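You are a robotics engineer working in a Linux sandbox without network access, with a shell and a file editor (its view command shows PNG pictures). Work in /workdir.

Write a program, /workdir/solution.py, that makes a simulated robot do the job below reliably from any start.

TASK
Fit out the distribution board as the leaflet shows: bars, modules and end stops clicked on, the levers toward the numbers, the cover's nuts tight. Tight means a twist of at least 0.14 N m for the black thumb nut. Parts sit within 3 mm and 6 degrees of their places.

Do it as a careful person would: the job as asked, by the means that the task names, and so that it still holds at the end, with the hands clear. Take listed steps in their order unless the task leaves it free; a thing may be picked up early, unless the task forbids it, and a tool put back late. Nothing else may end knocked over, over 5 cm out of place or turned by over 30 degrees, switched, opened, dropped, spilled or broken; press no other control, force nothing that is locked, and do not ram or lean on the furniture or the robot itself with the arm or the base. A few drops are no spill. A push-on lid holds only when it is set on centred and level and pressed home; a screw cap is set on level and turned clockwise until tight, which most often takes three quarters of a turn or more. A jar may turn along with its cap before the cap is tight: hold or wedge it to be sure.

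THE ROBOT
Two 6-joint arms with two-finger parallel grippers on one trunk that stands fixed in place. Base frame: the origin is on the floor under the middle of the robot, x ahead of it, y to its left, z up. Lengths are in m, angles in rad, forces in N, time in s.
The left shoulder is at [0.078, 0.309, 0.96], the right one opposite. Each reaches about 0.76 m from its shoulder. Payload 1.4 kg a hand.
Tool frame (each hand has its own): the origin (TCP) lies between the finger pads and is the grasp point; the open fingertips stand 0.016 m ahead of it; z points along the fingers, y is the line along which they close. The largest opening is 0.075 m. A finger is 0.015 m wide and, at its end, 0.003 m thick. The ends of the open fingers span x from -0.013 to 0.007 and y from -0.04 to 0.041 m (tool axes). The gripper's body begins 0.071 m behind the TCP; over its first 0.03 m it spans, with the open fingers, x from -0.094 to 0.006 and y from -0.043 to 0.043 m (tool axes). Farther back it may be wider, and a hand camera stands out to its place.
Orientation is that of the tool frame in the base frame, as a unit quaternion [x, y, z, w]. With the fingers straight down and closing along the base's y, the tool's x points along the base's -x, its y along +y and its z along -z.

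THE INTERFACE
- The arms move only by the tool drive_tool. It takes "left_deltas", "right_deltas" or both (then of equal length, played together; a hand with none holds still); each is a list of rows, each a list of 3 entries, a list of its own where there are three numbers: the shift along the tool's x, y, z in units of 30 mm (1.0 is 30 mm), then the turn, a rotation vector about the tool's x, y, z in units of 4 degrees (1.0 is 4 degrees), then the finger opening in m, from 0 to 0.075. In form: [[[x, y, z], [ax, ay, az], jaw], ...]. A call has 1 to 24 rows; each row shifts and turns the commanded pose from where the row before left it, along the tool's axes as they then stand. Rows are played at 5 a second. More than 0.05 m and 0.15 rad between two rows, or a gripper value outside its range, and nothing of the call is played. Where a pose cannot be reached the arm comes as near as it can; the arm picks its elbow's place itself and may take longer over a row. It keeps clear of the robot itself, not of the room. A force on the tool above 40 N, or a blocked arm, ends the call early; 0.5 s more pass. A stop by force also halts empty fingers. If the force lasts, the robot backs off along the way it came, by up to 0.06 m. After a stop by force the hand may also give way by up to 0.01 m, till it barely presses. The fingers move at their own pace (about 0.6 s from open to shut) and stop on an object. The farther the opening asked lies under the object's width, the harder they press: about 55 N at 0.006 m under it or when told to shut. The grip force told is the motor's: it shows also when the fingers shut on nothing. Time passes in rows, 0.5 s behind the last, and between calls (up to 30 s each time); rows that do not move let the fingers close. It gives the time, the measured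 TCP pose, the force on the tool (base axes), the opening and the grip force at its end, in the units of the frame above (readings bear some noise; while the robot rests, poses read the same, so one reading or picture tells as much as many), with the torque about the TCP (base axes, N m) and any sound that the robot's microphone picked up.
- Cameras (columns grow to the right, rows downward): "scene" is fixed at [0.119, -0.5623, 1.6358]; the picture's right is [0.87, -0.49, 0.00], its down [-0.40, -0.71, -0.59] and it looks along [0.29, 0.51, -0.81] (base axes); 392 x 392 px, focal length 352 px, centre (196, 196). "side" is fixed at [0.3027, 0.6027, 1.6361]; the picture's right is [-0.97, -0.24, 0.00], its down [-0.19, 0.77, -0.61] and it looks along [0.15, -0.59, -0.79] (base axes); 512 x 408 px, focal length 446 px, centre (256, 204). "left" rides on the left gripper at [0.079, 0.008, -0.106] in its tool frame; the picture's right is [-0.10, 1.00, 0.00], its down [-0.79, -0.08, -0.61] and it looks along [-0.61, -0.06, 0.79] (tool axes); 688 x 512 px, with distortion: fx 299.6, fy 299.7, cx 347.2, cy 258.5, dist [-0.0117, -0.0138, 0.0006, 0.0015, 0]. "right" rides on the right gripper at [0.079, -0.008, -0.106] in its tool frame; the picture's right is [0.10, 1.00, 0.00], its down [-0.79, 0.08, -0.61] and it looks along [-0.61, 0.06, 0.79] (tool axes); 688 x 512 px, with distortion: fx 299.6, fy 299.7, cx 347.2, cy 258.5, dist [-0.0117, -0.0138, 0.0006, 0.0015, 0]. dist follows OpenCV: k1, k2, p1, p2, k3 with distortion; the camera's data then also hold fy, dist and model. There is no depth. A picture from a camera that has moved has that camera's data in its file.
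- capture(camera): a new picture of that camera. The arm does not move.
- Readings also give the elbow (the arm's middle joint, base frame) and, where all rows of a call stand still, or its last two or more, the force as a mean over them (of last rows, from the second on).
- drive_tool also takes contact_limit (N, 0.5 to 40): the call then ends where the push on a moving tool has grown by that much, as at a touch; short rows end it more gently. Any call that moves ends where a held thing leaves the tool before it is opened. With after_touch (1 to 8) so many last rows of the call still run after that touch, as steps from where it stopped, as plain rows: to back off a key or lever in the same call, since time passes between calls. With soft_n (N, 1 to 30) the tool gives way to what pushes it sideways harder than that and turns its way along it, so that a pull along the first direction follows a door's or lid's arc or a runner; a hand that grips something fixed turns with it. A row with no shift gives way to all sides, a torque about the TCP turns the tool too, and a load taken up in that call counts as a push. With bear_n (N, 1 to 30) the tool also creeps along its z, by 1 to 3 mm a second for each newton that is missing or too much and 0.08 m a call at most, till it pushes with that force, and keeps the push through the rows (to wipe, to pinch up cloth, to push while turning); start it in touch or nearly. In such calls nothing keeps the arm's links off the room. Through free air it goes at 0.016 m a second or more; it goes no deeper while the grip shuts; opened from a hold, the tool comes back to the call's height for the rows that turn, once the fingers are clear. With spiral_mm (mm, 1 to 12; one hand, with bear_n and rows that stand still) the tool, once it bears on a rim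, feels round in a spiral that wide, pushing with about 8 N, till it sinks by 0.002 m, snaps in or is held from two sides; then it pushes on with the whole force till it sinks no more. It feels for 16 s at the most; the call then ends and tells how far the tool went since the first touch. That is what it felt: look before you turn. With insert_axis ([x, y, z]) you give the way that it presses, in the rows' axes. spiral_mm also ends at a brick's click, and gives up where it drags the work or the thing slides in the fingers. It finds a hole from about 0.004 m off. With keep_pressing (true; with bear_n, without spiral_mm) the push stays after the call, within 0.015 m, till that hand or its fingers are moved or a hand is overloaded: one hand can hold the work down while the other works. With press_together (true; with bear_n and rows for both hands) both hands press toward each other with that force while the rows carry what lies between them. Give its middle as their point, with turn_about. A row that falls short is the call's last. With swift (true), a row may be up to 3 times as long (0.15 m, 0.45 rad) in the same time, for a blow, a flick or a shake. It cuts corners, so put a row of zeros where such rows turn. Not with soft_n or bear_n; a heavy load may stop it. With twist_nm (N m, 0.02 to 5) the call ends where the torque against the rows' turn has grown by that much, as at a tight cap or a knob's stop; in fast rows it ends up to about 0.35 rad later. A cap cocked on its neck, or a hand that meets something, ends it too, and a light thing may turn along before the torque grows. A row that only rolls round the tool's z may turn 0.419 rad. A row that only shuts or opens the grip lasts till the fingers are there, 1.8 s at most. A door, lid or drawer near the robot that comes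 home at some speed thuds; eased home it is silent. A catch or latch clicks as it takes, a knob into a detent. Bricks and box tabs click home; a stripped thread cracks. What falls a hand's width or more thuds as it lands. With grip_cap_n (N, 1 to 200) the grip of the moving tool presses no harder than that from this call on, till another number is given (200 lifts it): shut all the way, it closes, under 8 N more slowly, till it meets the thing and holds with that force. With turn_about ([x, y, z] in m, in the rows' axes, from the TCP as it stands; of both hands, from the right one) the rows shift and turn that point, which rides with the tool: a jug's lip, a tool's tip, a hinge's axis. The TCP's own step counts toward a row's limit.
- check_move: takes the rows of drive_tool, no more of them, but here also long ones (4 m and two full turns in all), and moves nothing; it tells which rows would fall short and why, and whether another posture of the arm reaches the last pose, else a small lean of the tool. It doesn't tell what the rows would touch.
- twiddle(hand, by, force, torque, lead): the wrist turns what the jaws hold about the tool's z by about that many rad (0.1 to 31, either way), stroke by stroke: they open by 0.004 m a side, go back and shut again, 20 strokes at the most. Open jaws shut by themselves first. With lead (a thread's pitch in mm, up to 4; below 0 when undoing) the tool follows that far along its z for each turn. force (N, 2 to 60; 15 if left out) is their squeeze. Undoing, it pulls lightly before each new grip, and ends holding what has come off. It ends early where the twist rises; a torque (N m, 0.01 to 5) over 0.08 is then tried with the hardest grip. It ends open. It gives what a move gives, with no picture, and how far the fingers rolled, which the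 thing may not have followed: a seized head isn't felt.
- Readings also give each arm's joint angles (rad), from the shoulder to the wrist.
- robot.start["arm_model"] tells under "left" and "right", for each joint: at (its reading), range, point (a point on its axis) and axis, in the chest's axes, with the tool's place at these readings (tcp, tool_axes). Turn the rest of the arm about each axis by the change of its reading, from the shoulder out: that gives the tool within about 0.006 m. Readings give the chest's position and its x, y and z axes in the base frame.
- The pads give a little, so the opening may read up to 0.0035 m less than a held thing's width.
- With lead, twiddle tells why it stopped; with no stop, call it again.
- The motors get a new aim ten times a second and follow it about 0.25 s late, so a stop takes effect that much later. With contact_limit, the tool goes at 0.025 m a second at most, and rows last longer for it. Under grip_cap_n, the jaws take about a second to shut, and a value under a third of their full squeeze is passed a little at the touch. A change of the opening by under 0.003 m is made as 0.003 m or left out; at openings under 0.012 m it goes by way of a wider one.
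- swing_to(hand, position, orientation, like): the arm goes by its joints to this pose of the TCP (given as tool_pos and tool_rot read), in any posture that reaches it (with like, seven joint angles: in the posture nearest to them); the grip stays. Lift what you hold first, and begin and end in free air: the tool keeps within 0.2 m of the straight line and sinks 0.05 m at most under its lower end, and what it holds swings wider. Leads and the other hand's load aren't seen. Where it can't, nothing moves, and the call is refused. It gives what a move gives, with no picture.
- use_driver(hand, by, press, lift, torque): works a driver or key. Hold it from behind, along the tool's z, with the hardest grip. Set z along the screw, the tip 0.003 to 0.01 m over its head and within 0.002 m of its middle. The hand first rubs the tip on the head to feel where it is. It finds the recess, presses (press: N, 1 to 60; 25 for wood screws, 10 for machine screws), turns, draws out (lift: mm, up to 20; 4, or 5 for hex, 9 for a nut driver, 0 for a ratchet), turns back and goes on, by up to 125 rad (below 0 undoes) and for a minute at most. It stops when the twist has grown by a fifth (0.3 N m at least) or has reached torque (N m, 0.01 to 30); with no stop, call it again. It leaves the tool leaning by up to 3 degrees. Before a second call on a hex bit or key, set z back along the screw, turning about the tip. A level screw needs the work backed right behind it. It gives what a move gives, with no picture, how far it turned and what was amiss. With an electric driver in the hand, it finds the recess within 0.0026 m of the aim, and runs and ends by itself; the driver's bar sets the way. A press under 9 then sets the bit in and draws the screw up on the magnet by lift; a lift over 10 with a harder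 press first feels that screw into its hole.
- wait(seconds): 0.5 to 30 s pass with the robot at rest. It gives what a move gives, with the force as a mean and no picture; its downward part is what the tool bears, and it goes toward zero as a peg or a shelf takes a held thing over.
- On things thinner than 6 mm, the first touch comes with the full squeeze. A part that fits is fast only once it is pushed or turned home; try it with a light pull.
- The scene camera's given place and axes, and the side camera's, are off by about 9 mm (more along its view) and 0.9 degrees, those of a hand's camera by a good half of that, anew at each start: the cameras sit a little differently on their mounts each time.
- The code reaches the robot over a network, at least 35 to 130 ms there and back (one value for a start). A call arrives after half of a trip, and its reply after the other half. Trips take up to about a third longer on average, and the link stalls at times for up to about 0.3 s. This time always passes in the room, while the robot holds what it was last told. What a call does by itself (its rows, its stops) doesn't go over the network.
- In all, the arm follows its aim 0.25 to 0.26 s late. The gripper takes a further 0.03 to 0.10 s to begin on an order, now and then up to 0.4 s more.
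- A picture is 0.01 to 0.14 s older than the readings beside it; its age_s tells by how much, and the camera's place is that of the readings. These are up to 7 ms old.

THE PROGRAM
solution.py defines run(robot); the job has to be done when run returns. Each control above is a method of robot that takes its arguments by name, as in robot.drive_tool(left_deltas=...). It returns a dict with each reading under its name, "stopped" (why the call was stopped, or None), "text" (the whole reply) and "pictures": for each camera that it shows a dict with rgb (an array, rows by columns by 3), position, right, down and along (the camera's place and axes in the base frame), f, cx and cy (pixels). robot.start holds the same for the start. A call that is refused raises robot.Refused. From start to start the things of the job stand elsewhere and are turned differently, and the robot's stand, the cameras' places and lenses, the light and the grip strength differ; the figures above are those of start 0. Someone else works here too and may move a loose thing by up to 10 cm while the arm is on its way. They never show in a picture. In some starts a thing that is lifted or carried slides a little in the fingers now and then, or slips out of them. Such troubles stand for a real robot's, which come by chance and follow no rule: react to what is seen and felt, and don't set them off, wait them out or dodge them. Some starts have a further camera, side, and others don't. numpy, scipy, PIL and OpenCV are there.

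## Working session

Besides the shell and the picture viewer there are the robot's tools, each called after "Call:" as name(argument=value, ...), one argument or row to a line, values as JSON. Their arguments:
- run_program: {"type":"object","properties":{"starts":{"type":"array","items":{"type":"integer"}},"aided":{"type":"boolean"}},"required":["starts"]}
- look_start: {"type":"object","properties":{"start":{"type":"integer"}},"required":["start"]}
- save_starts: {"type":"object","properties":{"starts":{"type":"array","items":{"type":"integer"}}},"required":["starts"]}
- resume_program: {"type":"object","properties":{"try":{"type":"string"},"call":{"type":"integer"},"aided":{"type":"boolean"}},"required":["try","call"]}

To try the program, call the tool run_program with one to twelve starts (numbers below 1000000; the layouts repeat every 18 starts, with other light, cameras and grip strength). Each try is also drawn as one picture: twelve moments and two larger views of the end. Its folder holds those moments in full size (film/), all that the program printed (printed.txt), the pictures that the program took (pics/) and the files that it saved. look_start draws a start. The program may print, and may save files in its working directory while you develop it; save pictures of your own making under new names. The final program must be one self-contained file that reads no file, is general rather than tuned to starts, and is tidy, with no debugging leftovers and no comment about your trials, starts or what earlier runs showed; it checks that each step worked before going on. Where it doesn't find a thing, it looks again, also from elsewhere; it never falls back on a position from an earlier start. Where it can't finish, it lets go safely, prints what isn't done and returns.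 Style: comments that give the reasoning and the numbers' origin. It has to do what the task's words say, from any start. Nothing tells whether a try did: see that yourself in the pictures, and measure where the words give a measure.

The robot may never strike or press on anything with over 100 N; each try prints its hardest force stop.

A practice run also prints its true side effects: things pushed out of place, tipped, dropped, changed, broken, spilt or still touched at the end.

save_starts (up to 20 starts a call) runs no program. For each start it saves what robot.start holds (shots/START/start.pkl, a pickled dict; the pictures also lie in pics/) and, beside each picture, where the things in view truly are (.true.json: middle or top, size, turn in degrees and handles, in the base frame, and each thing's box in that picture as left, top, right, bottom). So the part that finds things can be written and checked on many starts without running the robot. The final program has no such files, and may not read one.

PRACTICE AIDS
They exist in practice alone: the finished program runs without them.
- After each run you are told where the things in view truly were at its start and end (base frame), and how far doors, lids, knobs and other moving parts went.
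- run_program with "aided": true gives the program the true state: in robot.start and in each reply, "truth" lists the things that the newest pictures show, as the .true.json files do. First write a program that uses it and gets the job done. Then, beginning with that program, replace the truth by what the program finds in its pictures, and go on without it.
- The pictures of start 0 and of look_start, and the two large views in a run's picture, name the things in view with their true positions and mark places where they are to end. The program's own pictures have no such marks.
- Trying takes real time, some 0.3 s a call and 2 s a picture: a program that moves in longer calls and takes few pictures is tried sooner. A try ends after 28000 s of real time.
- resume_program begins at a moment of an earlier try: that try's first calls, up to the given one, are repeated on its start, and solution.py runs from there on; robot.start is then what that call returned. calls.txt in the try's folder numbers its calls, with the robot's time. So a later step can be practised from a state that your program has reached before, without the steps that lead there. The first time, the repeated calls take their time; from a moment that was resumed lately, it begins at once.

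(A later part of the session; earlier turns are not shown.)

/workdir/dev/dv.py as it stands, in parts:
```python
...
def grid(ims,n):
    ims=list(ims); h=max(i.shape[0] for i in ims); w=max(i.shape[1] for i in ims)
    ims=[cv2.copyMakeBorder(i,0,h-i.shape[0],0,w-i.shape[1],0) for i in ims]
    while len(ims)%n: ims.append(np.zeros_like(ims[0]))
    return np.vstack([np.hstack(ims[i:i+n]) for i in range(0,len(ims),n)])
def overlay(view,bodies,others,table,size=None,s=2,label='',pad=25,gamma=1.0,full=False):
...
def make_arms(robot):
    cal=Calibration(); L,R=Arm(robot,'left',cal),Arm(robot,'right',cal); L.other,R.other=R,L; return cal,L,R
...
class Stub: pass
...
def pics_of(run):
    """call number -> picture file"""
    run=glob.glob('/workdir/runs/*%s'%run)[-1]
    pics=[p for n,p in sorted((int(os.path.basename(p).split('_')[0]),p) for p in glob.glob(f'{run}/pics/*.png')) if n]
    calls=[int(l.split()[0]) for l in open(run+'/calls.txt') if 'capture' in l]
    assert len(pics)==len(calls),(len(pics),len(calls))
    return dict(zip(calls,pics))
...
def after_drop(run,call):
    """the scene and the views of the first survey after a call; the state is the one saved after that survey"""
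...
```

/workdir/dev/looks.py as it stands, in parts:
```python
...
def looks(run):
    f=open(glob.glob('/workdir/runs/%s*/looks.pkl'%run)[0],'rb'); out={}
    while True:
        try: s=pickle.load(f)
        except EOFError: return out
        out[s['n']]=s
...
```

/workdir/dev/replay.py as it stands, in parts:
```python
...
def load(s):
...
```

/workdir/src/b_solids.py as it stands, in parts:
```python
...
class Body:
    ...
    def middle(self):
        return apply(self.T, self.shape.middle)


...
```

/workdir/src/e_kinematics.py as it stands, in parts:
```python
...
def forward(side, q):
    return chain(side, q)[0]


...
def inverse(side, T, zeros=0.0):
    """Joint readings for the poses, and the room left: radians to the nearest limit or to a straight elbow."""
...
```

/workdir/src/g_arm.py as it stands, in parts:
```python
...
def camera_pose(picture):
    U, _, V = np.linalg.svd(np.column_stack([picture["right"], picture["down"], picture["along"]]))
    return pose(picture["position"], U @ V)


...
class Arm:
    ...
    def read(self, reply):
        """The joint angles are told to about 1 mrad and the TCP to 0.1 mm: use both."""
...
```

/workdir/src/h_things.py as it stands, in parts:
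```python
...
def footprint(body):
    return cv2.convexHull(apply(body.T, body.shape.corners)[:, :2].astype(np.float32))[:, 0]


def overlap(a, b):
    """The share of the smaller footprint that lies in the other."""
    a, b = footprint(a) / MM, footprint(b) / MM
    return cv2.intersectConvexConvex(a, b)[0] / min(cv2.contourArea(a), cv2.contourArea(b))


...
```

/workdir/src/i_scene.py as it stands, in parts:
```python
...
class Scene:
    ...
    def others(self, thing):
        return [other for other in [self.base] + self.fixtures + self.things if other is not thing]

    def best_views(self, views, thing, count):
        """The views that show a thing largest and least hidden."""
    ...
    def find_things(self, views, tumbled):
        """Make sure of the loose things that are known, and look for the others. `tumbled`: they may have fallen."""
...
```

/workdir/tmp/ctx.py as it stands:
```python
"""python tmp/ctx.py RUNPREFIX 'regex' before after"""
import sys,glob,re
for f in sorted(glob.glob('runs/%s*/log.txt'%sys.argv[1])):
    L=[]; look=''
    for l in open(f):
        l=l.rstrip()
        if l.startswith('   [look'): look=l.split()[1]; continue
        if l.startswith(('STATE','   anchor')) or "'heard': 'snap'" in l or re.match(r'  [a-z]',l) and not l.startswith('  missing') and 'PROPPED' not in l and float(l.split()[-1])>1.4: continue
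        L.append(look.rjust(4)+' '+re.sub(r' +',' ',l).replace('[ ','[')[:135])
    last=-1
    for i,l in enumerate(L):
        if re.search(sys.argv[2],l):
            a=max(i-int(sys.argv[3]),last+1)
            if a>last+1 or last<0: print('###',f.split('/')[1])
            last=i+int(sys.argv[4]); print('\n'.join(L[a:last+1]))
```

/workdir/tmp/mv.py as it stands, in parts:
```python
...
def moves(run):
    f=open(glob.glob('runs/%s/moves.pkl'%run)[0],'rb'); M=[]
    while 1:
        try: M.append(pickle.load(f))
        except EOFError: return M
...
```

```bash
cd /workdir && python tmp/ctx.py 052_start124 'PLAN end stop piR40' 0 7 | head -42; python - <<'EOF'
exec(open('dev/dv.py').read())
exec(open('dev/looks.py').read().split("if __name__")[0].split("read())\n",1)[1])
L=looks('052_start124'); print([n for n in L if 530<n<665])
EOF
```

```text
### 052_start124
 535 PLAN end stop piR40/35 ofR70/35 taL17/48 seL10/48 piL20/48 fiL20/48 5.5 t=810 call 535 cpu 151
 539  locate end stop edges 0.89/97 colours 0.80 shown 1.00 [2.053 0.482 -4.53 ] [-0.253 0.484 0.211]
 541  locate end stop edges 0.06/112 colours 0.20 shown 1.00 [-0.035 0.611 0.045] [-0.011 0.006 0.197]
 541  locate end stop edges 0.08/98 colours 0.29 shown 1.00 [10.942 1.573 0.044] [-0.002 0.006 -2.582]
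 541 end stop: the end stop is not where it was
 541 SURVEY
 541  busbar [0.36 0.015 0.754] PROPPED 1.26
 541  missing []
 541 PLAN end stop piR40/35 ofR70/35 taL17/48 seL10/48 piL20/48 fiL20/48 6.0 t=856 call 562 cpu 168
 564  locate end stop edges 0.89/97 colours 0.77 shown 1.00 [0.686 1.509 -3.467] [-0.251 0.418 0.06 ]
 566  locate end stop edges 0.52/124 colours 0.72 shown 1.00 [7.659 3.618 0.749] [-0.075 0.045 0. ]
 566 PLAN end stop drR35/0! inf t=880 call 567 cpu 171
 569  locate end stop edges 0.88/103 colours 0.84 shown 0.95 [-5.762 -6.878 -0.884] [-0.064 0.038 -0.384]
 569 PLAN end stop piR40/35 ofR70/35 taL17/48 seL10/48 piL20/48 fiL20/48 6.4 t=887 call 569 cpu 174
 571  locate end stop edges 0.90/126 colours 0.75 shown 1.00 [4.363 4.871 0.338] [-0.037 0.038 0.623]
 573  locate end stop edges 0.06/113 colours 0.31 shown 1.00 [0.927 -0.202 0.098] [-0.003 0.012 -0.025]
 573  locate end stop edges 0.18/113 colours 0.47 shown 1.00 [19.461 9.011 0.122] [0.002 0.007 -13.756]
 573 end stop: the end stop is not where it was
 573 SURVEY
 573  busbar [0.36 0.015 0.754] PROPPED 1.25
 573  missing []
 573 PLAN end stop piR40/35 ofR70/35 taL17/48 seL10/48 piL20/48 fiL20/48 7.0 t=926 call 594 cpu 192
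 596  locate end stop edges 0.90/100 colours 0.79 shown 1.00 [0.73 2.289 -2.515] [-0.191 0.305 0.12 ]
 598  locate end stop edges 0.57/121 colours 0.70 shown 1.00 [7.259 3.215 0.768] [-0.052 0.061 -0.016]
 598 PLAN end stop drR35/0! inf t=951 call 599 cpu 194
 601  locate end stop edges 0.90/127 colours 0.83 shown 0.89 [-5.824 -5.998 -0.422] [-0.047 -0.002 -0.428]
 601 PLAN end stop piR40/35 ofR70/35 taL17/48 seL10/48 piL20/48 fiL20/48 7.1 t=959 call 601 cpu 197
 603  locate end stop edges 0.08/127 colours 0.39 shown 1.00 [1.21 -0.506 0.088] [0.004 -0. 0.219]
 603  locate end stop edges 0.22/104 colours 0.55 shown 1.00 [-22.483 -9.728 -0.309] [0.03 0.043 1.087]
 603 end stop: the end stop is not where it was
 603 SURVEY
 603  busbar [0.36 0.015 0.754] PROPPED 1.22
 603  missing []
 603 PLAN end stop piR40/35 ofR70/35 taL17/48 seL10/48 piL20/48 fiL20/48 7.9 t=996 call 625 cpu 215
 627  locate end stop edges 0.92/127 colours 0.76 shown 1.00 [5.383 2.689 1.718] [-0.012 -0.057 0.331]
 629  locate end stop edges 0.87/113 colours 0.68 shown 1.00 [3.895 -1.033 0.262] [0.028 -0.039 -0.219]
 629 end stop: the fingers do not get round the end stop
 629 PLAN end stop drR35/0! inf t=1024 call 632 cpu 219
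 634  locate end stop edges 0.90/115 colours 0.83 shown 1.00 [-6.009 -3.489 -0.458] [-0.035 0.028 -0.46 ]
 634 PLAN end stop piR40/35 ofR70/35 taL17/48 seL10/48 piL30/48 fiL30/48 9.0 t=1032 call 634 cpu 221
 636  locate end stop edges 0.19/105 colours 0.53 shown 1.00 [-3.583 5.529 -0.6 ] [0.008 0.013 0.937]
[531, 535, 539, 541, 564, 566, 569, 571, 573, 596, 598, 601, 603, 627, 629, 634, 636, 659, 661]
```

```bash
cd /workdir && python dev/looks.py 052_start124 539 541 564 566 569 571
```

```text
(no output)
```

View /workdir/tmp/a.png

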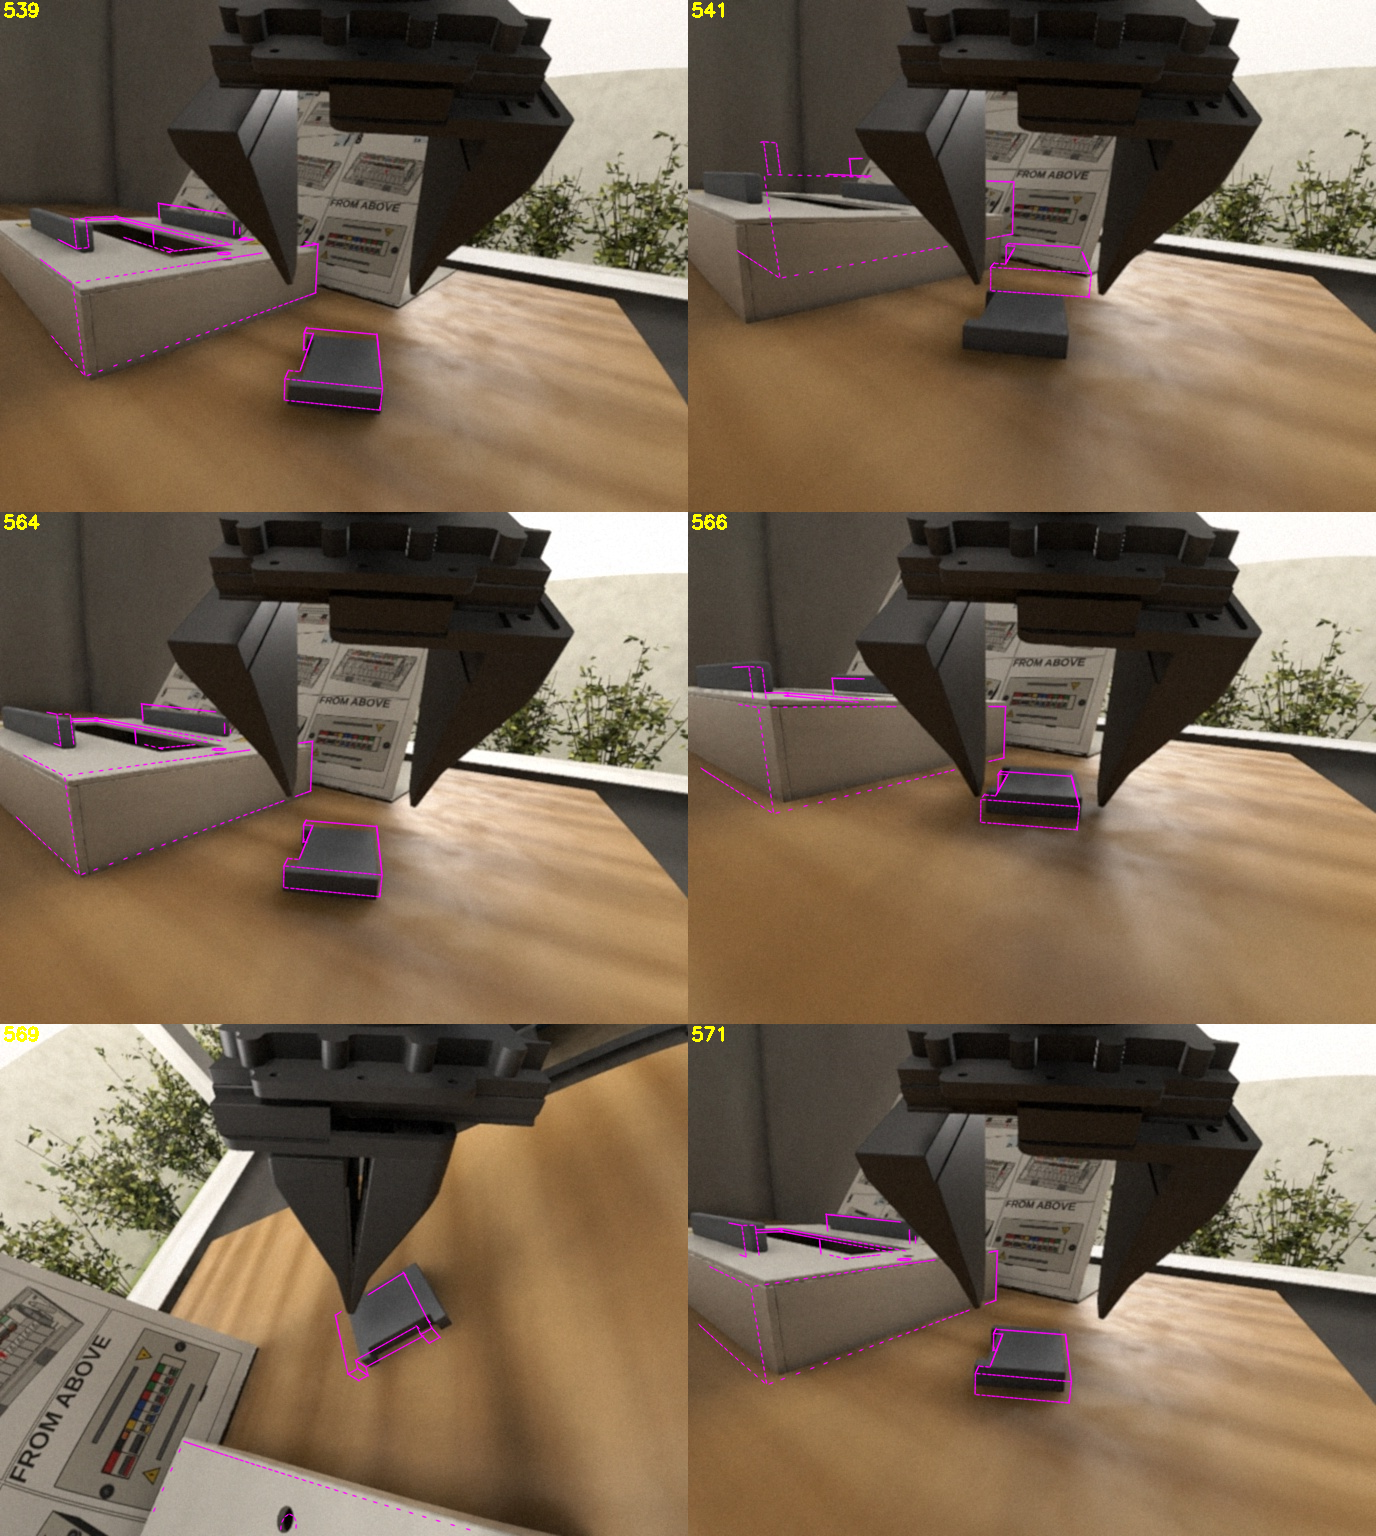

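```bash
cd /workdir && grep -n -B2 -A2 -E 'look (539|541|564|566|569|571|573|603|636|661) ' runs/052_start124/log.txt | grep -E 'anchor|look|locate' | cut -c1-150 | head -40; cat src/f_calibration.py
```

```text
648-   anchor 0.00/0 [0. 0. 0.] [0. 0. 0.]
649:   [look 539 right]
650-   locate end stop edges 0.89/97 colours 0.80 shown 1.00 [ 2.053  0.482 -4.53 ] [-0.253  0.484  0.211]
651-   anchor 0.00/0 [0. 0. 0.] [0. 0. 0.]
652:   [look 541 right]
653-   locate end stop edges 0.06/112 colours 0.20 shown 1.00 [-0.035  0.611  0.045] [-0.011  0.006  0.197]
654-   locate end stop edges 0.08/98 colours 0.29 shown 1.00 [10.942  1.573  0.044] [-0.002  0.006 -2.582]
666-   anchor 0.00/0 [0. 0. 0.] [0. 0. 0.]
667:   [look 564 right]
668-   locate end stop edges 0.89/97 colours 0.77 shown 1.00 [ 0.686  1.509 -3.467] [-0.251  0.418  0.06 ]
669-   anchor 0.00/0 [0. 0. 0.] [0. 0. 0.]
670:   [look 566 right]
671-   locate end stop edges 0.52/124 colours 0.72 shown 1.00 [7.659 3.618 0.749] [-0.075  0.045  0.   ]
674-   anchor 0.00/0 [0. 0. 0.] [0. 0. 0.]
675:   [look 569 right]
676-   locate end stop edges 0.88/103 colours 0.84 shown 0.95 [-5.762 -6.878 -0.884] [-0.064  0.038 -0.384]
679-   anchor 0.00/0 [0. 0. 0.] [0. 0. 0.]
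680:   [look 571 right]
681-   locate end stop edges 0.90/126 colours 0.75 shown 1.00 [4.363 4.871 0.338] [-0.037  0.038  0.623]
682-   anchor 0.00/0 [0. 0. 0.] [0. 0. 0.]
683:   [look 573 right]
684-   locate end stop edges 0.06/113 colours 0.31 shown 1.00 [ 0.927 -0.202  0.098] [-0.003  0.012 -0.025]
685-   locate end stop edges 0.18/113 colours 0.47 shown 1.00 [19.461  9.011  0.122] [  0.002   0.007 -13.756]
710-   anchor 0.00/0 [0. 0. 0.] [0. 0. 0.]
711:   [look 603 right]
712-   locate end stop edges 0.08/127 colours 0.39 shown 1.00 [ 1.21  -0.506  0.088] [ 0.004 -0.     0.219]
713-   locate end stop edges 0.22/104 colours 0.55 shown 1.00 [-22.483  -9.728  -0.309] [0.03  0.043 1.087]
739-   anchor 0.00/0 [0. 0. 0.] [0. 0. 0.]
740:   [look 636 right]
741-   locate end stop edges 0.19/105 colours 0.53 shown 1.00 [-3.583  5.529 -0.6  ] [0.008 0.013 0.937]
742-   locate end stop edges 0.33/105 colours 0.62 shown 1.00 [-15.166  -5.562  -0.339] [0.055 0.007 1.777]
756-   locate end stop edges 0.59/98 colours 0.75 shown 1.00 [-2.596  0.843 -4.218] [-0.062  0.035  0.056]
757-   anchor 0.00/0 [0. 0. 0.] [0. 0. 0.]
758:   [look 661 right]
759-   locate end stop edges 0.23/125 colours 0.39 shown 1.00 [ 0.221 -2.217  0.051] [-0.002 -0.01   0.22 ]


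# ---------------------------------------------------------------------------
# Where the hands truly are. The motors' readings are off by degrees, so a
# Kalman filter learns each arm's errors, and the board's place, from pictures.
# ---------------------------------------------------------------------------
class Calibration:
    # For each arm: joint zeros (6), sag of three joints under the hand's weight (3), the twist of the shoulder (6)
    # and of the tool (6), and a remainder (6) that holds only near the posture in which it was seen.
    ARM_SPREAD = np.concatenate([[0.035] * 6, [0.04, 0.06, 0.08], [4 * MM] * 3, [0.012] * 3, [1.5 * MM] * 3, [0.01] * 3,
                                 [0.7 * MM] * 3, [0.003] * 3])
    PART = {1: slice(3, 30), -1: slice(30, 57)}
    REMAINDER_REACH = 0.5  # rad of joint travel over which the remainder fades

    def __init__(self):
        # The state begins with the board's x, y and heading: somewhere in front of the robot, facing it.
        self.x = np.concatenate([[0.5], np.zeros(56)])
        self.P = np.diag(np.concatenate([[0.08, 0.15, 0.2], self.ARM_SPREAD, self.ARM_SPREAD]) ** 2)
        self.first_x, self.first_P = self.x.copy(), self.P.copy()
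        self.seen_at = {1: np.zeros(6), -1: np.zeros(6)}

    def board(self):
        return pose((self.x[0], self.x[1], TABLE_Z), rz(self.x[2]))

    def zeros(self, side):
        """The usual gap between the motors' readings and the true angles: zeros, and sag at a middling reach."""
        x = self.x[self.PART[side]]
        return x[:6] + np.concatenate([[0], x[6:9] * (0.4, 0.25, 0.03), [0, 0]])

    def fading(self, side, q):
        return math.exp(-0.5 * (norm(q - self.seen_at[side]) / self.REMAINDER_REACH) ** 2)

    def tool(self, side, q, x=None):
        """The true pose of the tool at these motor angles."""
        x = self.x[self.PART[side]] if x is None else x
        T, points, axes = chain(side, q)
        levers = np.cross(axes[1:4], apply(T, (-0.04, 0, -0.11)) - points[1:4]) @ -Z
        T = forward(side, q + x[:6] + np.concatenate([[0], x[6:9] * levers, [0, 0]]))
        T = twisted(T, x[9:15], shoulder(side)) @ pose(x[15:18], rot(x[18:21]))
        return twisted(T, x[21:] * self.fading(side, q))

    def rough_motors(self, side, T):
        """Motor angles and room for a stack of true poses, good to a few millimetres."""
        stand = twisted(np.eye(4), self.x[self.PART[side]][9:15], shoulder(side))
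        return inverse(side, inv(stand) @ T, self.zeros(side))

    def motors(self, side, T):
        """The motor angles that put the tool truly there, and the room left to the limits."""
        aim = T
        for _ in range(4):
            q, room = self.rough_motors(side, aim)
            miss = T @ inv(self.tool(side, q))
            if room < -0.1 or norm(apply(miss, T[:3, 3]) - T[:3, 3]) < 0.02 * MM:
                break
            aim = miss @ aim
        return q, room

    def move_to(self, side, q):
        """Let the remainder fade before a picture from a new posture is used."""
        keep, last = self.fading(side, q), np.arange(57)[self.PART[side]][21:]
        self.x[last] *= keep
        self.P[last] *= keep
        self.P[:, last] *= keep
        self.P[last, last] += (1 - keep ** 2) * self.ARM_SPREAD[21:] ** 2 + (0.1 * self.ARM_SPREAD[21:]) ** 2
        self.seen_at[side] = q

    def sensitivity(self, side, q, pivot):
        """How the hand twists about the pivot with each unknown."""
        x = self.x[self.PART[side]]
        T = self.tool(side, q)
        H = np.zeros((6, 57))
        H[:, self.PART[side]] = np.array([twist_between(T, self.tool(side, q, x + 1e-6 * e)) for e in np.eye(27)]).T / 1e-6
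        H[:3] -= skew(pivot - T[:3, 3]) @ H[3:]
        return H

    def board_sensitivity(self, pivot):
        H = np.zeros((6, 57))
        H[0, 0] = H[1, 1] = H[5, 2] = 1
        H[:3, 2] = cross(Z, pivot - self.board()[:3, 3])
        return H

    def learn(self, H, prior, twist, covariance):
        """Take over what a fit found, which began from the prior H P H' plus the doubt about the thing itself."""
        gain = self.P @ H.T @ np.linalg.inv(prior)
        self.x += gain @ twist
        self.P -= gain @ (prior - covariance) @ gain.T
        self.P = (self.P + self.P.T) / 2

    def refit(self, sightings):
        """Begin afresh from sightings of the board: (side, motor angles, its pose in the tool frame, covariance).

        While the errors are still degrees, the filter's straight-line updates mislead it; solving for all at once does not.
        """
        remainders = np.r_[24:30, 51:57]
        self.x[remainders] = 0
        for _ in range(4):
            A = np.linalg.inv(self.first_P)
            b = A @ (self.first_x - self.x)
            pivot = self.board()[:3, 3]
            for side, q, seen, covariance in sightings:
                self.seen_at[side] = q
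                H = self.board_sensitivity(pivot) - self.sensitivity(side, q, pivot)
                local = H[:, remainders]
                W = np.linalg.inv(covariance + local @ self.first_P[np.ix_(remainders, remainders)] @ local.T)
                H[:, remainders] = 0
                miss = twist_between(self.board(), self.tool(side, q) @ seen)
                A, b = A + H.T @ W @ H, b + H.T @ W @ miss
            self.P = np.linalg.inv(A)
            self.x += self.P @ b

    def fix_board(self):
        """From now on places count from where the board is believed to stand; the doubt passes to the arms."""
        self.P -= self.P[:, :3] @ np.linalg.solve(self.P[:3, :3], self.P[:3])
```

```bash
cd /workdir && cat > tmp/cp.py <<'EOF'
exec(open('dev/dv.py').read())
import json
run=sys.argv[1]; d=glob.glob('runs/'+run+'*')[0]
M={}; f=open(d+'/moves.pkl','rb')
while True:
    try: m=pickle.load(f); M[m['n'],m['side']]=m
    except EOFError: break
P=pics_of(run)
robot=Stub(); robot.start=pickle.load(open('shots/%s/start.pkl'%d.split('start')[1],'rb')); cal,L,R=make_arms(robot)
for n in map(int,sys.argv[2:]):
    p=json.load(open(P[n].replace('.png','.json'))); a=L if 'left' in P[n] else R
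    q=inverse(a.side,camera_pose(p)@inv(a.mount))[0]
    m=M[max(k for k in M if k[0]<n and k[1]==a.side)]
    print(n,m['n'],m['who'],'pic-read',((q-m['after'])*1e3).round(1),'cmd-read',((m['cmds'][-1]-m['after'])*1e3).round(1),'F',m['force'],'age',p.get('age_s'),'q',q.round(2), 'z %.1f'%(forward(a.side,q)[2,3]*1e3))
EOF
python tmp/cp.py 052_start124 539 541 564 566 569 571 573 596 598 603 627 629 636 659 661
```

```text
539 538 ['follow', 'travel', 'hover'] pic-read [ 0.1 -4.6 17.4 -6.2 -0.7 -0.6] cmd-read [ -0.4  11.7  30.9 -15.4   0.2  -5.6] F [11.   0.9  0.4] age 0.089 q [ 0.07  1.33  0.54  0.67  1.28 -0.38] z 787.3
541 540 ['follow', 'descend', 'pick'] pic-read [-1.6  0.2 14.5 -2.4 -0.3 -0.3] cmd-read [ -1.9 -31.4  76.3 -56.1   0.3  -4.5] F [-10.6  -0.7   2.7] age 0.107 q [ 0.07  1.49  0.41  0.71  1.28 -0.38] z 734.7
564 563 ['follow', 'travel', 'hover'] pic-read [-0.6 -4.   2.  -5.6 -1.1 -0.3] cmd-read [  0.5 -20.3  65.6 -27.    3.2  -1.1] F [ 8.4 -0.2  0.4] age 0.09 q [ 0.08  1.33  0.57  0.64  1.33 -0.32] z 780.3
566 565 ['follow', 'descend', 'pick'] pic-read [-0.9 -2.8  6.4 -4.  -1.3 -0.1] cmd-read [  2.3   9.4  44.9 -43.9   2.4   1.6] F [-11.9  -1.3   4.9] age 0.099 q [ 0.08  1.37  0.61  0.58  1.33 -0.32] z 747.7
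569 568 ['follow', 'travel', 'hover'] pic-read [ 1.  -4.7  9.  -4.2  1.1  0.6] cmd-read [-3.7  8.7 11.7 -9.9  6.5  6.1] F [-9.6  0.1  2.8] age 0.084 q [0.07 1.21 0.89 0.5  1.53 1.49] z 774.8
571 570 ['follow', 'travel', 'hover'] pic-read [-0.5 -2.6  5.7 -3.6 -0.9  0.3] cmd-read [  1.9 -18.7  47.8 -27.2   0.9  -1.7] F [-9.1 -1.8  1. ] age 0.103 q [ 0.08  1.35  0.54  0.66  1.33 -0.32] z 776.5
573 572 ['follow', 'descend', 'pick'] pic-read [-0.2  4.6  5.4  0.3 -0.6 -0.2] cmd-read [  0.9 -65.3 130.4 -85.8   0.9  -1. ] F [-3.1 -0.4  1.4] age 0.102 q [ 0.09  1.5   0.38  0.71  1.33 -0.32] z 736.7
596 595 ['follow', 'travel', 'hover'] pic-read [-1.2 -3.4  3.3 -5.1 -1.6 -1. ] cmd-read [  0.1 -17.4  61.  -22.    1.7  -3.9] F [11.   0.8  0.5] age 0.082 q [ 0.08  1.34  0.56  0.64  1.33 -0.32] z 780.8
598 597 ['follow', 'descend', 'pick'] pic-read [-0.9 -1.6  3.7 -3.5 -0.2  0.1] cmd-read [  0.8  -2.   54.4 -34.4   1.6   0.7] F [-13.5  -0.9   5. ] age 0.091 q [ 0.09  1.39  0.58  0.58  1.33 -0.32] z 747.3
603 602 ['follow', 'travel', 'hover'] pic-read [-0.1  9.3  5.6  0.6 -0.1  0.5] cmd-read [  2.2 -75.5 150.5 -96.2   0.   -2. ] F [12.2  0.  -2.7] age 0.096 q [ 0.08  1.42  0.45  0.73  1.33 -0.31] z 758.0
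627 626 ['follow', 'travel', 'hover'] pic-read [-1.3 -3.5 11.  -6.5 -1.7 -0.4] cmd-read [ -1.8  -7.6  40.6 -22.   -1.3  -0.6] F [11.6 -0.5 -0.9] age 0.1 q [ 0.08  1.31  0.61  0.63  1.33 -0.32] z 777.9
629 628 ['follow', 'descend', 'pick'] pic-read [ 0.7 -8.1 19.  -9.  -1.  -1.2] cmd-read [  2.3 -30.8  90.2 -40.6  -2.4  -2.4] F [9.4 1.  1.3] age 0.11 q [ 0.08  1.43  0.5   0.61  1.33 -0.32] z 747.6
636 635 ['follow', 'travel', 'hover'] pic-read [ -1.5  -3.6  -2.2 -11.6  -0.9   1. ] cmd-read [  0.9 -27.6  73.7 -56.    0.2  -1.7] F [-5.2 -0.5  0.6] age 0.105 q [ 0.08  1.36  0.5   0.68  1.33 -0.31] z 783.1
659 658 ['follow', 'travel', 'hover'] pic-read [-0.4 -3.5  5.9 -6.1 -1.1  0.9] cmd-read [ -0.3  -8.5  57.  -23.7  -2.4  -1.3] F [10.   0.6  0.9] age 0.105 q [ 0.08  1.33  0.55  0.64  1.33 -0.32] z 785.1
661 660 ['follow', 'descend', 'pick'] pic-read [-1.6 -4.1  8.7 -4.9 -1.5 -1.2] cmd-read [  0.1  10.1  43.1 -48.   -3.4  -0.1] F [-8.  -1.3  4.1] age 0.102 q [ 0.08  1.34  0.68  0.55  1.33 -0.32] z 747.5
```

```bash
cd /workdir && python tmp/ctx.py 052 'do not get round' 5 1 | cut -c1-140 | head -80
```

```text
### 052_start123
 234 PLAN main switch piL40/46 ofL55/46 taR53/36 fiR30/36 3.1 t=381 call 234 cpu 107
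 236  locate main switch edges 0.85/186 colours 0.90 shown 0.99 [1.214 -1.774 -0.303] [0.132 -0. -0.269]
 236  settle 3 [4.485 0.085 7.286] miss 5.0 room 0.24 [8.4 0.4 2. ]
 241  locate main switch edges 0.83/101 colours 0.90 shown 0.90 [-0.462 1.172 -0.231] [0.007 -0.046 0.064]
 241  settle 5 [4.377 -1.159 6.266] miss 6.3 room 0.34 [15. -2. -0.9]
 241 main switch: the fingers do not get round the main switch
 241 PLAN main switch piL40/46 ofL55/46 taR53/36 fiR30/36 3.9 t=397 call 247 cpu 108
### 052_start124
 603  busbar [0.36 0.015 0.754] PROPPED 1.22
 603  missing []
 603 PLAN end stop piR40/35 ofR70/35 taL17/48 seL10/48 piL20/48 fiL20/48 7.9 t=996 call 625 cpu 215
 627  locate end stop edges 0.92/127 colours 0.76 shown 1.00 [5.383 2.689 1.718] [-0.012 -0.057 0.331]
 629  locate end stop edges 0.87/113 colours 0.68 shown 1.00 [3.895 -1.033 0.262] [0.028 -0.039 -0.219]
 629 end stop: the fingers do not get round the end stop
 629 PLAN end stop drR35/0! inf t=1024 call 632 cpu 219
### 052_start125
 201 ===== 4 main switch
 201 PLAN main switch piL50/46 ofL49/46 taR45/45 fiR30/45 2.7 t=314 call 201 cpu 112
 204  locate main switch edges 0.75/139 colours 0.49 shown 1.00 [1.323 -2.368 -1.269] [-0.095 0.072 -0.394]
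 206  locate main switch edges 0.71/54 colours 0.29 shown 0.89 [0.056 -0.361 -0.409] [-0.04 0.004 0.047]
 206  settle 5 [5.073 1.086 11.856] miss 9.8 room 0.28 [-10.8 -2.1 0.9]
 206 main switch: the fingers do not get round the main switch
 206 PLAN main switch piL50/46 ofL49/46 taR45/45 fiR30/45 3.8 t=332 call 212 cpu 114
 214  locate main switch edges 0.64/173 colours 0.52 shown 1.00 [3.035 -1.03 0.451] [0.025 -0.053 0.745]
 216  locate main switch edges 0.82/70 colours 0.33 shown 0.93 [3.367 -1.483 -0.58 ] [0.016 -0.045 1.257]
 216  settle 5 [3.958 0.466 6.223] miss 5.9 room 0.26 [-13.6 -1.7 1.2]
 216 main switch: the fingers do not get round the main switch
 216 PLAN main switch piL50/46 ofL49/46 taR45/45 fiR30/45 4.6 t=343 call 222 cpu 115
### 052_start128
 412  rests [0.012 0.065 0.393] [-0.283 0.041 -0.054] 1.59
 412 ===== 8 blue breaker
 412 PLAN blue breaker piR10/18 seR10/18 piR40/45 fiR40/45 2.2 t=670 call 412 cpu 162
 414  locate blue breaker edges 0.83/204 colours 0.67 shown 1.00 [-0.227 -0.542 0.411] [-0.055 0.043 0.275]
 416  locate blue breaker edges 0.63/207 colours 0.59 shown 1.00 [0.246 0.054 -0.361] [0.053 -0.004 -0.338]
 416 blue breaker: the fingers do not get round the blue breaker
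 416 PLAN blue breaker piR10/18 seR10/18 piR40/45 fiR40/45 2.4 t=682 call 418 cpu 164
### 052_start129
 991  * twist 0.23 17 z 5.66 hand [0.393 0.341 10.254] [-17.7 5.8 -1. ] w 20.5 [0.535 -0.007 0.822]
 991  * twist 0.15 17 z 5.32 hand [0.769 0.263 10.543] [-12.3 3.6 -3.4] w 20.5 [0.535 -0.007 0.822]
 991  * twist 0.21 17 z 4.98 hand [0.801 0.717 10.777] [-13.7 3. -1.9] w 20.5 [0.535 -0.007 0.822]
 991  * twist 0.22 17 z 4.64 hand [0.755 1.41 10.507] [-16.4 5.8 -0.6] w 20.5 [0.535 -0.007 0.821]
 991  settle 4 [-2.799 3.282 -4.844] miss 5.5 room 0.37 [-8.5 7.5 -1. ]
 991 thumb nut: the fingers do not get round the nut
 991 PLAN stroke left 122.4 tilt 40
### 052_start130
 838  settle 3 [0.801 0.077 1.617] miss 0.9 room 0.32 [-7.5 4.5 -2.3]
 838  * twist 0.12 23 z 6.00 hand [0.636 0.764 8.868] [-0.9 -0.2 -1.5] w 20.5 [0.485 0.043 0.822]
 838  * twist 0.14 23 z 5.54 hand [0.504 -1.032 10.314] [-0.3 -0.7 0. ] w 20.5 [0.485 0.043 0.822]
 838  * twist 0.18 23 z 5.08 hand [0.063 0.222 10.976] [-3.7 1.1 0.3] w 20.5 [0.485 0.043 0.822]
 838  settle 4 [3.039 -1.32 4.438] miss 4.5 room 0.39 [5.6 -3.2 0.2]
 838 thumb nut: the fingers do not get round the nut
 838 PLAN stroke left 165.6 tilt 10
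### 052_start130
 862  * twist 0.11 23 z 2.32 hand [-0.119 0.16 9.063] [-3.7 2.2 1.5] w 20.5 [0.485 0.043 0.819]
 862  * twist 0.08 23 z 1.86 hand [1.158 0.845 9.82 ] [0.7 -1.5 2.3] w 20.5 [0.485 0.043 0.818]
 862  * twist 0.07 23 z 1.40 hand [1.191 0.283 10.365] [1.3 -1.5 3.8] w 20.3 [0.485 0.043 0.818]
 862  * twist 0.16 23 z 0.94 hand [1.811 2.387 8.27 ] [-4.1 1.3 1.2] w 20.7 [0.485 0.043 0.817]
 862  * twist 0.11 23 z 0.48 hand [0.916 0.704 9.421] [0.7 -0.9 2.1] w 20.5 [0.485 0.043 0.817]
 862 thumb nut: the fingers do not get round the nut
 862 PLAN stroke left 165.6 tilt 10
### 052_start131
 572  rests [-0.151 1.305 0.206] [-0.179 -0.044 0.354] 1.60
 572 ===== 8 blue breaker
 572 PLAN blue breaker piR30/18 seR30/18 piR40/45 fiR40/45 2.4 t=925 call 572 cpu 214
 574  locate blue breaker edges 0.37/176 colours 0.54 shown 0.87 [-1.924 -1.979 -0.264] [0.02 0.025 -0.703]
 576  locate blue breaker edges 0.24/179 colours 0.28 shown 1.00 [-1.97 -1.912 -1.36 ] [0.02 -0.004 -0.7 ]
 576 blue breaker: the fingers do not get round the blue breaker
 576 PLAN blue breaker piR30/18 seR30/18 piR40/45 fiR40/45 2.8 t=936 call 578 cpu 215
 580  locate blue breaker edges 0.39/138 colours 0.61 shown 0.61 [-1.755 -2.214 -0.345] [-0.011 0.004 -0.496]
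 582  locate blue breaker edges 0.27/136 colours 0.27 shown 1.00 [-1.366 -1.429 -1.306] [0.042 -0.05 -0.755]
 582 blue breaker: the fingers do not get round the blue breaker
 582 PLAN blue breaker piR20/18 seR20/18 piR50/45 fiR50/45 3.2 t=944 call 584 cpu 217
### 052_start131
1153  * nut ends [-0.315 -0.843 1.691] 0.86
1153 ===== 19 thumb nut
1153 PLAN thumb nut piR50/22 seR50/22 piR10/22 fiR10/22 1.7 t=1874 call 1153 cpu 335
1156  locate thumb nut edges 0.80/79 colours 0.70 shown 1.00 [-3.116 0.201 -1.704] [-0.043 0.13 1.641]
1158  locate thumb nut edges 0.72/46 colours 0.76 shown 1.00 [-0.159 -2.372 0.066] [-0.016 0.012 0.014]
1158 thumb nut: the fingers do not get round the thumb nut
```

```bash
cd /workdir && python tmp/ctx.py 052_start125 'no way to' 7 2 | cut -c1-140 | head -50; python tmp/ctx.py 052_start128 'no way to|fell short' 6 1 | cut -c1-140 | head -40
```

```text
### 052_start125
 300  locate leakage breaker edges 0.55/61 colours 0.28 shown 0.92 [0.638 1.145 -0.525] [-0.084 -0.027 0.603]
 300  closed 45.6 on 46.0 miss [-0.181 -0.352 0.362]
 300  [call 304 drive_tool] stopped in row 7 (right hand): the held thing left the tool; the commanded pose is now the measured one {'stoppe
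 300 leakage breaker: the leakage breaker has slipped from the right hand
 300 SURVEY
 300  leakage breaker [0.813 0.177 0.776] 1.16
 300  missing []
 300 leakage breaker: there is no way to bring the leakage breaker to its seat
 300 leakage breaker: there is no way to bring the leakage breaker to its seat
 300 SURVEY
 300  red breaker [0.397 0.179 0.778] 1.39
 300  leakage breaker [0.815 0.173 0.778] 1.25
 300  missing []
 300 leakage breaker: there is no way to bring the leakage breaker to its seat
 300 leakage breaker: there is no way to bring the leakage breaker to its seat
 300 leakage breaker: there is no way to bring the leakage breaker to its seat
 300  reconsidered leakage breaker leakage breaker 1.5033859793016766
 300 SURVEY
### 052_start128
 729  settle 4 [-0.028 -0.933 1.004] miss 1.0 room 0.69 [-2.6 1. 0.8]
 729  hover off [0. -0.1 9. ] turn [-0.1 0.6 0. ] F [-2.6 1. 0.8] w 47.1 [0.376 -0.275 0.76 ]
 729  lowered off [1. 1.5 0.2] turn [-0.2 -0.3 0.1] F [1.5 1.4 2.1] w 47.1 [0.376 -0.275 0.76 ] aim [0. 0.]
 729  pressed off [0.4 1.4 1. ] turn [0.4 -0.1 -0.2] F [-0.5 -0.7 1. ] w 47.1 [0.376 -0.275 0.76 ] False
 729  * pressed harder 1 off [1.5 3.3 0.2] turn [0.9 0. -0.5] F [2.7 1.1 4.2] w 47.1 [0.376 -0.275 0.76 ] True
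 729  [call 737 drive_tool] None {'left hand out of reach, approached as far as the arm can': "row 1 (row 1: the arm can't take that pose fr
 729 end stop: the left arm fell short
 729 end stop: there is no way to bring the end stop to its seat
 729 end stop: there is no way to bring the end stop to its seat
 729 SURVEY
```

```bash
cd /workdir && grep -n -A14 'call 737 drive_tool' runs/052_start128/log.txt | cut -c1-420 | head -30; python tmp/ctx.py 052_start128 'left arm fell short' 0 30 | cut -c1-140 | tail -24;  python tmp/ctx.py 052_start125 'reconsidered leakage' 0 14 | cut -c1-140 | head -30; grep -A14 'call 304 drive' runs/052_start125/log.txt | head -5 | cut -c1-600
```

```text
858:   [call 737 drive_tool] None {'left hand out of reach, approached as far as the arm can': "row 1 (row 1: the arm can't take that pose from this posture; short by 0.0 m and 0.052 rad)"}
859-end stop: the left arm fell short
860-STATE a738 at call 738 t 1182.0
861-end stop: there is no way to bring the end stop to its seat
862-STATE a738 at call 738 t 1182.0
863-end stop: there is no way to bring the end stop to its seat
864-SURVEY
865-  cover [ 0.661 -0.043  0.77 ] 1.75
866-  busbar [0.365 0.446 0.743] 1.57
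867-  end stop [ 0.369 -0.273  0.76 ] 1.52
868-  thumb nut [0.663 0.239 0.747] 1.64
869-  thumb nut [ 0.35  -0.161  0.747] 1.52
870-  end stop [0.402 0.077 0.779] PROPPED 1.03
871-  missing []
872-STATE a759 at call 759 t 1240.6
 761  locate end stop edges 0.22/112 colours 0.70 shown 0.92 [1.926 -1.453 0.233] [7.836 -1.861 7.974]
 761  locate end stop edges 0.34/139 colours 0.37 shown 1.00 [-5.205 16.965 16.29 ] [-5.227 -8.509 -3.991]
 761 end stop: the end stop is not where it was
 761 SURVEY
 761  busbar [0.365 0.446 0.743] 1.24
 761  end stop [0.537 0.084 0.78 ] PROPPED 1.06
 761  missing []
 761 PLAN end stop piL31/48~5 ofL77/48 taR62/10 seR40/10 piL20/48 fiL20/48 6.4 t=1304 call 782 cpu 337
 784  locate end stop edges 0.31/74 colours 0.65 shown 0.99 [2.965 -0.921 2.654] [3.388 -1.033 1.422]
 784  locate end stop edges 0.47/161 colours 0.68 shown 1.00 [6.939 -2.836 12.463] [9.269 6.682 7.704]
 784 end stop: the end stop is not where it was
 784 SURVEY
 784  end stop [0.495 0.102 0.791] PROPPED 1.02
 784  missing []
 784 PLAN end stop piL49/35~-10 ofL68/35 taR52/48 seR40/48 piL30/48 fiL30/48 8.0 t=1366 call 805 cpu 360
 807  locate end stop edges 0.33/127 colours 0.60 shown 0.93 [-4.801 -7.08 1.562] [11.078 -10.324 5.434]
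 807  locate end stop edges 0.19/101 colours 0.54 shown 0.80 [5.781 -1.902 -1.59 ] [25.386 -32.932 7.953]
 807 end stop: the end stop is not where it was
 807 SURVEY
 807  end stop [0.48 0.075 0.766] PROPPED 1.20
 807  missing []
 807 PLAN end stop piL30/48 fiL30/48 3.6 t=1422 call 828 cpu 385
 830  locate end stop edges 0.65/32 colours 0.87 shown 1.00 [-1.037 0.024 -0.014] [-0.265 -1.197 -1.019]
 835  locate end stop edges 0.59/46 colours 0.84 shown 1.00 [-2.165 -0.161 1.412] [0.337 -2.253 -0.993]
### 052_start125
 276  reconsidered leakage breaker leakage breaker 1.4813029408177663
 276 SURVEY
 276  leakage breaker [0.743 -0.312 0.758] 1.26
 276  missing []
 276 PLAN leakage breaker piR50/46 ofR20/46 taL45/45 seL40/45 piL20/45 fiL20/45 3.6 t=448 call 296 cpu 140
 298  locate leakage breaker edges 0.73/126 colours 0.60 shown 1.00 [-2.293 -0.014 -2.538] [-0.207 0.182 -0.166]
 300  locate leakage breaker edges 0.55/61 colours 0.28 shown 0.92 [0.638 1.145 -0.525] [-0.084 -0.027 0.603]
 300  closed 45.6 on 46.0 miss [-0.181 -0.352 0.362]
 300  [call 304 drive_tool] stopped in row 7 (right hand): the held thing left the tool; the commanded pose is now the measured one {'stoppe
 300 leakage breaker: the leakage breaker has slipped from the right hand
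 300 SURVEY
 300  leakage breaker [0.813 0.177 0.776] 1.16
 300  missing []
 300 leakage breaker: there is no way to bring the leakage breaker to its seat
 300 leakage breaker: there is no way to bring the leakage breaker to its seat
### 052_start125
 300  reconsidered leakage breaker leakage breaker 1.5033859793016766
 300 SURVEY
 300  leakage breaker [0.736 -0.313 0.758] 1.29
 300  missing []
 300 PLAN leakage breaker piR50/46 ofR20/46 taL51/45 seL30/45 piL20/45 fiL20/45 5.1 t=595 call 364 cpu 207
 366  locate leakage breaker edges 0.75/129 colours 0.60 shown 1.00 [-1.405 1.337 -1.625] [-0.194 0.062 0.332]
 368  locate leakage breaker edges 0.58/37 colours 0.26 shown 0.90 [0.353 0.269 -0.324] [-0.01 -0.001 0.134]
 368  closed 45.6 on 46.0 miss [0.205 -0.192 0.602]
 368  held leakage breaker edges 0.38/0 colours 0.21 shown 1.00 [-0.6 0. -0.5][0.1 0.4 -0. ] wide 0.49 [-2.7 -0.3 1.1][-0.9 -1. 0.5]
 368  * slid [-2.7 -0.3 1.1][-0.9 -1. 0.5] 0.38 0.49
 374 PLAN leakage breaker ofR21/46 taL51/45 seL30/45 piL20/45 fiL20/45 3.9 t=623 call 374 cpu 209
 374  held leakage breaker edges 0.90/0 colours 0.96 shown 1.00 [1.3 0.1 -1. ][0.9 4.3 -0.5] wide 0.86 [1.3 0.1 -0.9][1.2 4.6 -0.4]
 377 PLAN leakage breaker ofR50/46 taL53/46 ofL54/46 taR35/45 fiR20/45 3.7 t=631 call 377 cpu 211
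   [call 304 drive_tool] stopped in row 7 (right hand): the held thing left the tool; the commanded pose is now the measured one {'stopped in row 7 (right hand)': 'the held thing left the tool; the commanded pose is now the measured one'}
leakage breaker: the leakage breaker has slipped from the right hand
SURVEY
  cover [ 0.671 -0.02   0.77 ] 1.74
  green breaker [ 0.437 -0.283  0.778] 1.69
```

```bash
cd /workdir && cat > tmp/e5.py <<'EOF'
exec(open('dev/dv.py').read())
sc,views,viewer=after_drop(sys.argv[1],int(sys.argv[2])); name=sys.argv[3]
for t in [t for t in sc.things if t.kind.name==name and not t.fitted]: sc.things.remove(t)
real=sc.try_pose
def tp(views,kind,T,flat=True):
    th,s=real(views,kind,T,flat)
    if kind.name==name: print(kind.name,th.middle(),'up',th.T[2,:3].round(1),'%.2f'%s,'leaflet %.2f'%overlap(th,sc.fixtures[1]))
    return th,s
sc.try_pose=tp
sc.find_things(views,True)
print([(t.kind.name,t.middle(),round(t.score,2)) for t in sc.things if t.kind.name==name],footprint(sc.fixtures[1]))
t=[t for t in sc.things if t.kind.name==name][0]
cv2.imwrite('tmp/a.png',grid([cv2.copyMakeBorder(i,0,300-i.shape[0],0,400-i.shape[1],0) for i in [overlay(v,[t],sc.others(t),TABLE,size=(399,299),pad=40) for v in sc.best_views(views,t,3)]],3))
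EOF
python tmp/e5.py 052_start125 304 'leakage breaker' 2>&1 | tail -60
```

```text
Traceback (most recent call last):
  File "/workdir/tmp/e5.py", line 2, in <module>
    sc,views,viewer=after_drop(sys.argv[1],int(sys.argv[2])); name=sys.argv[3]
                    ~~~~~~~~~~^^^^^^^^^^^^^^^^^^^^^^^^^^^^^^
  File "<string>", line 227, in after_drop
  File "<string>", line 119, in offline
  File "<string>", line 184, in load_state
  File "<string>", line 113, in load_state
ModuleNotFoundError: No module named 'lib'
```

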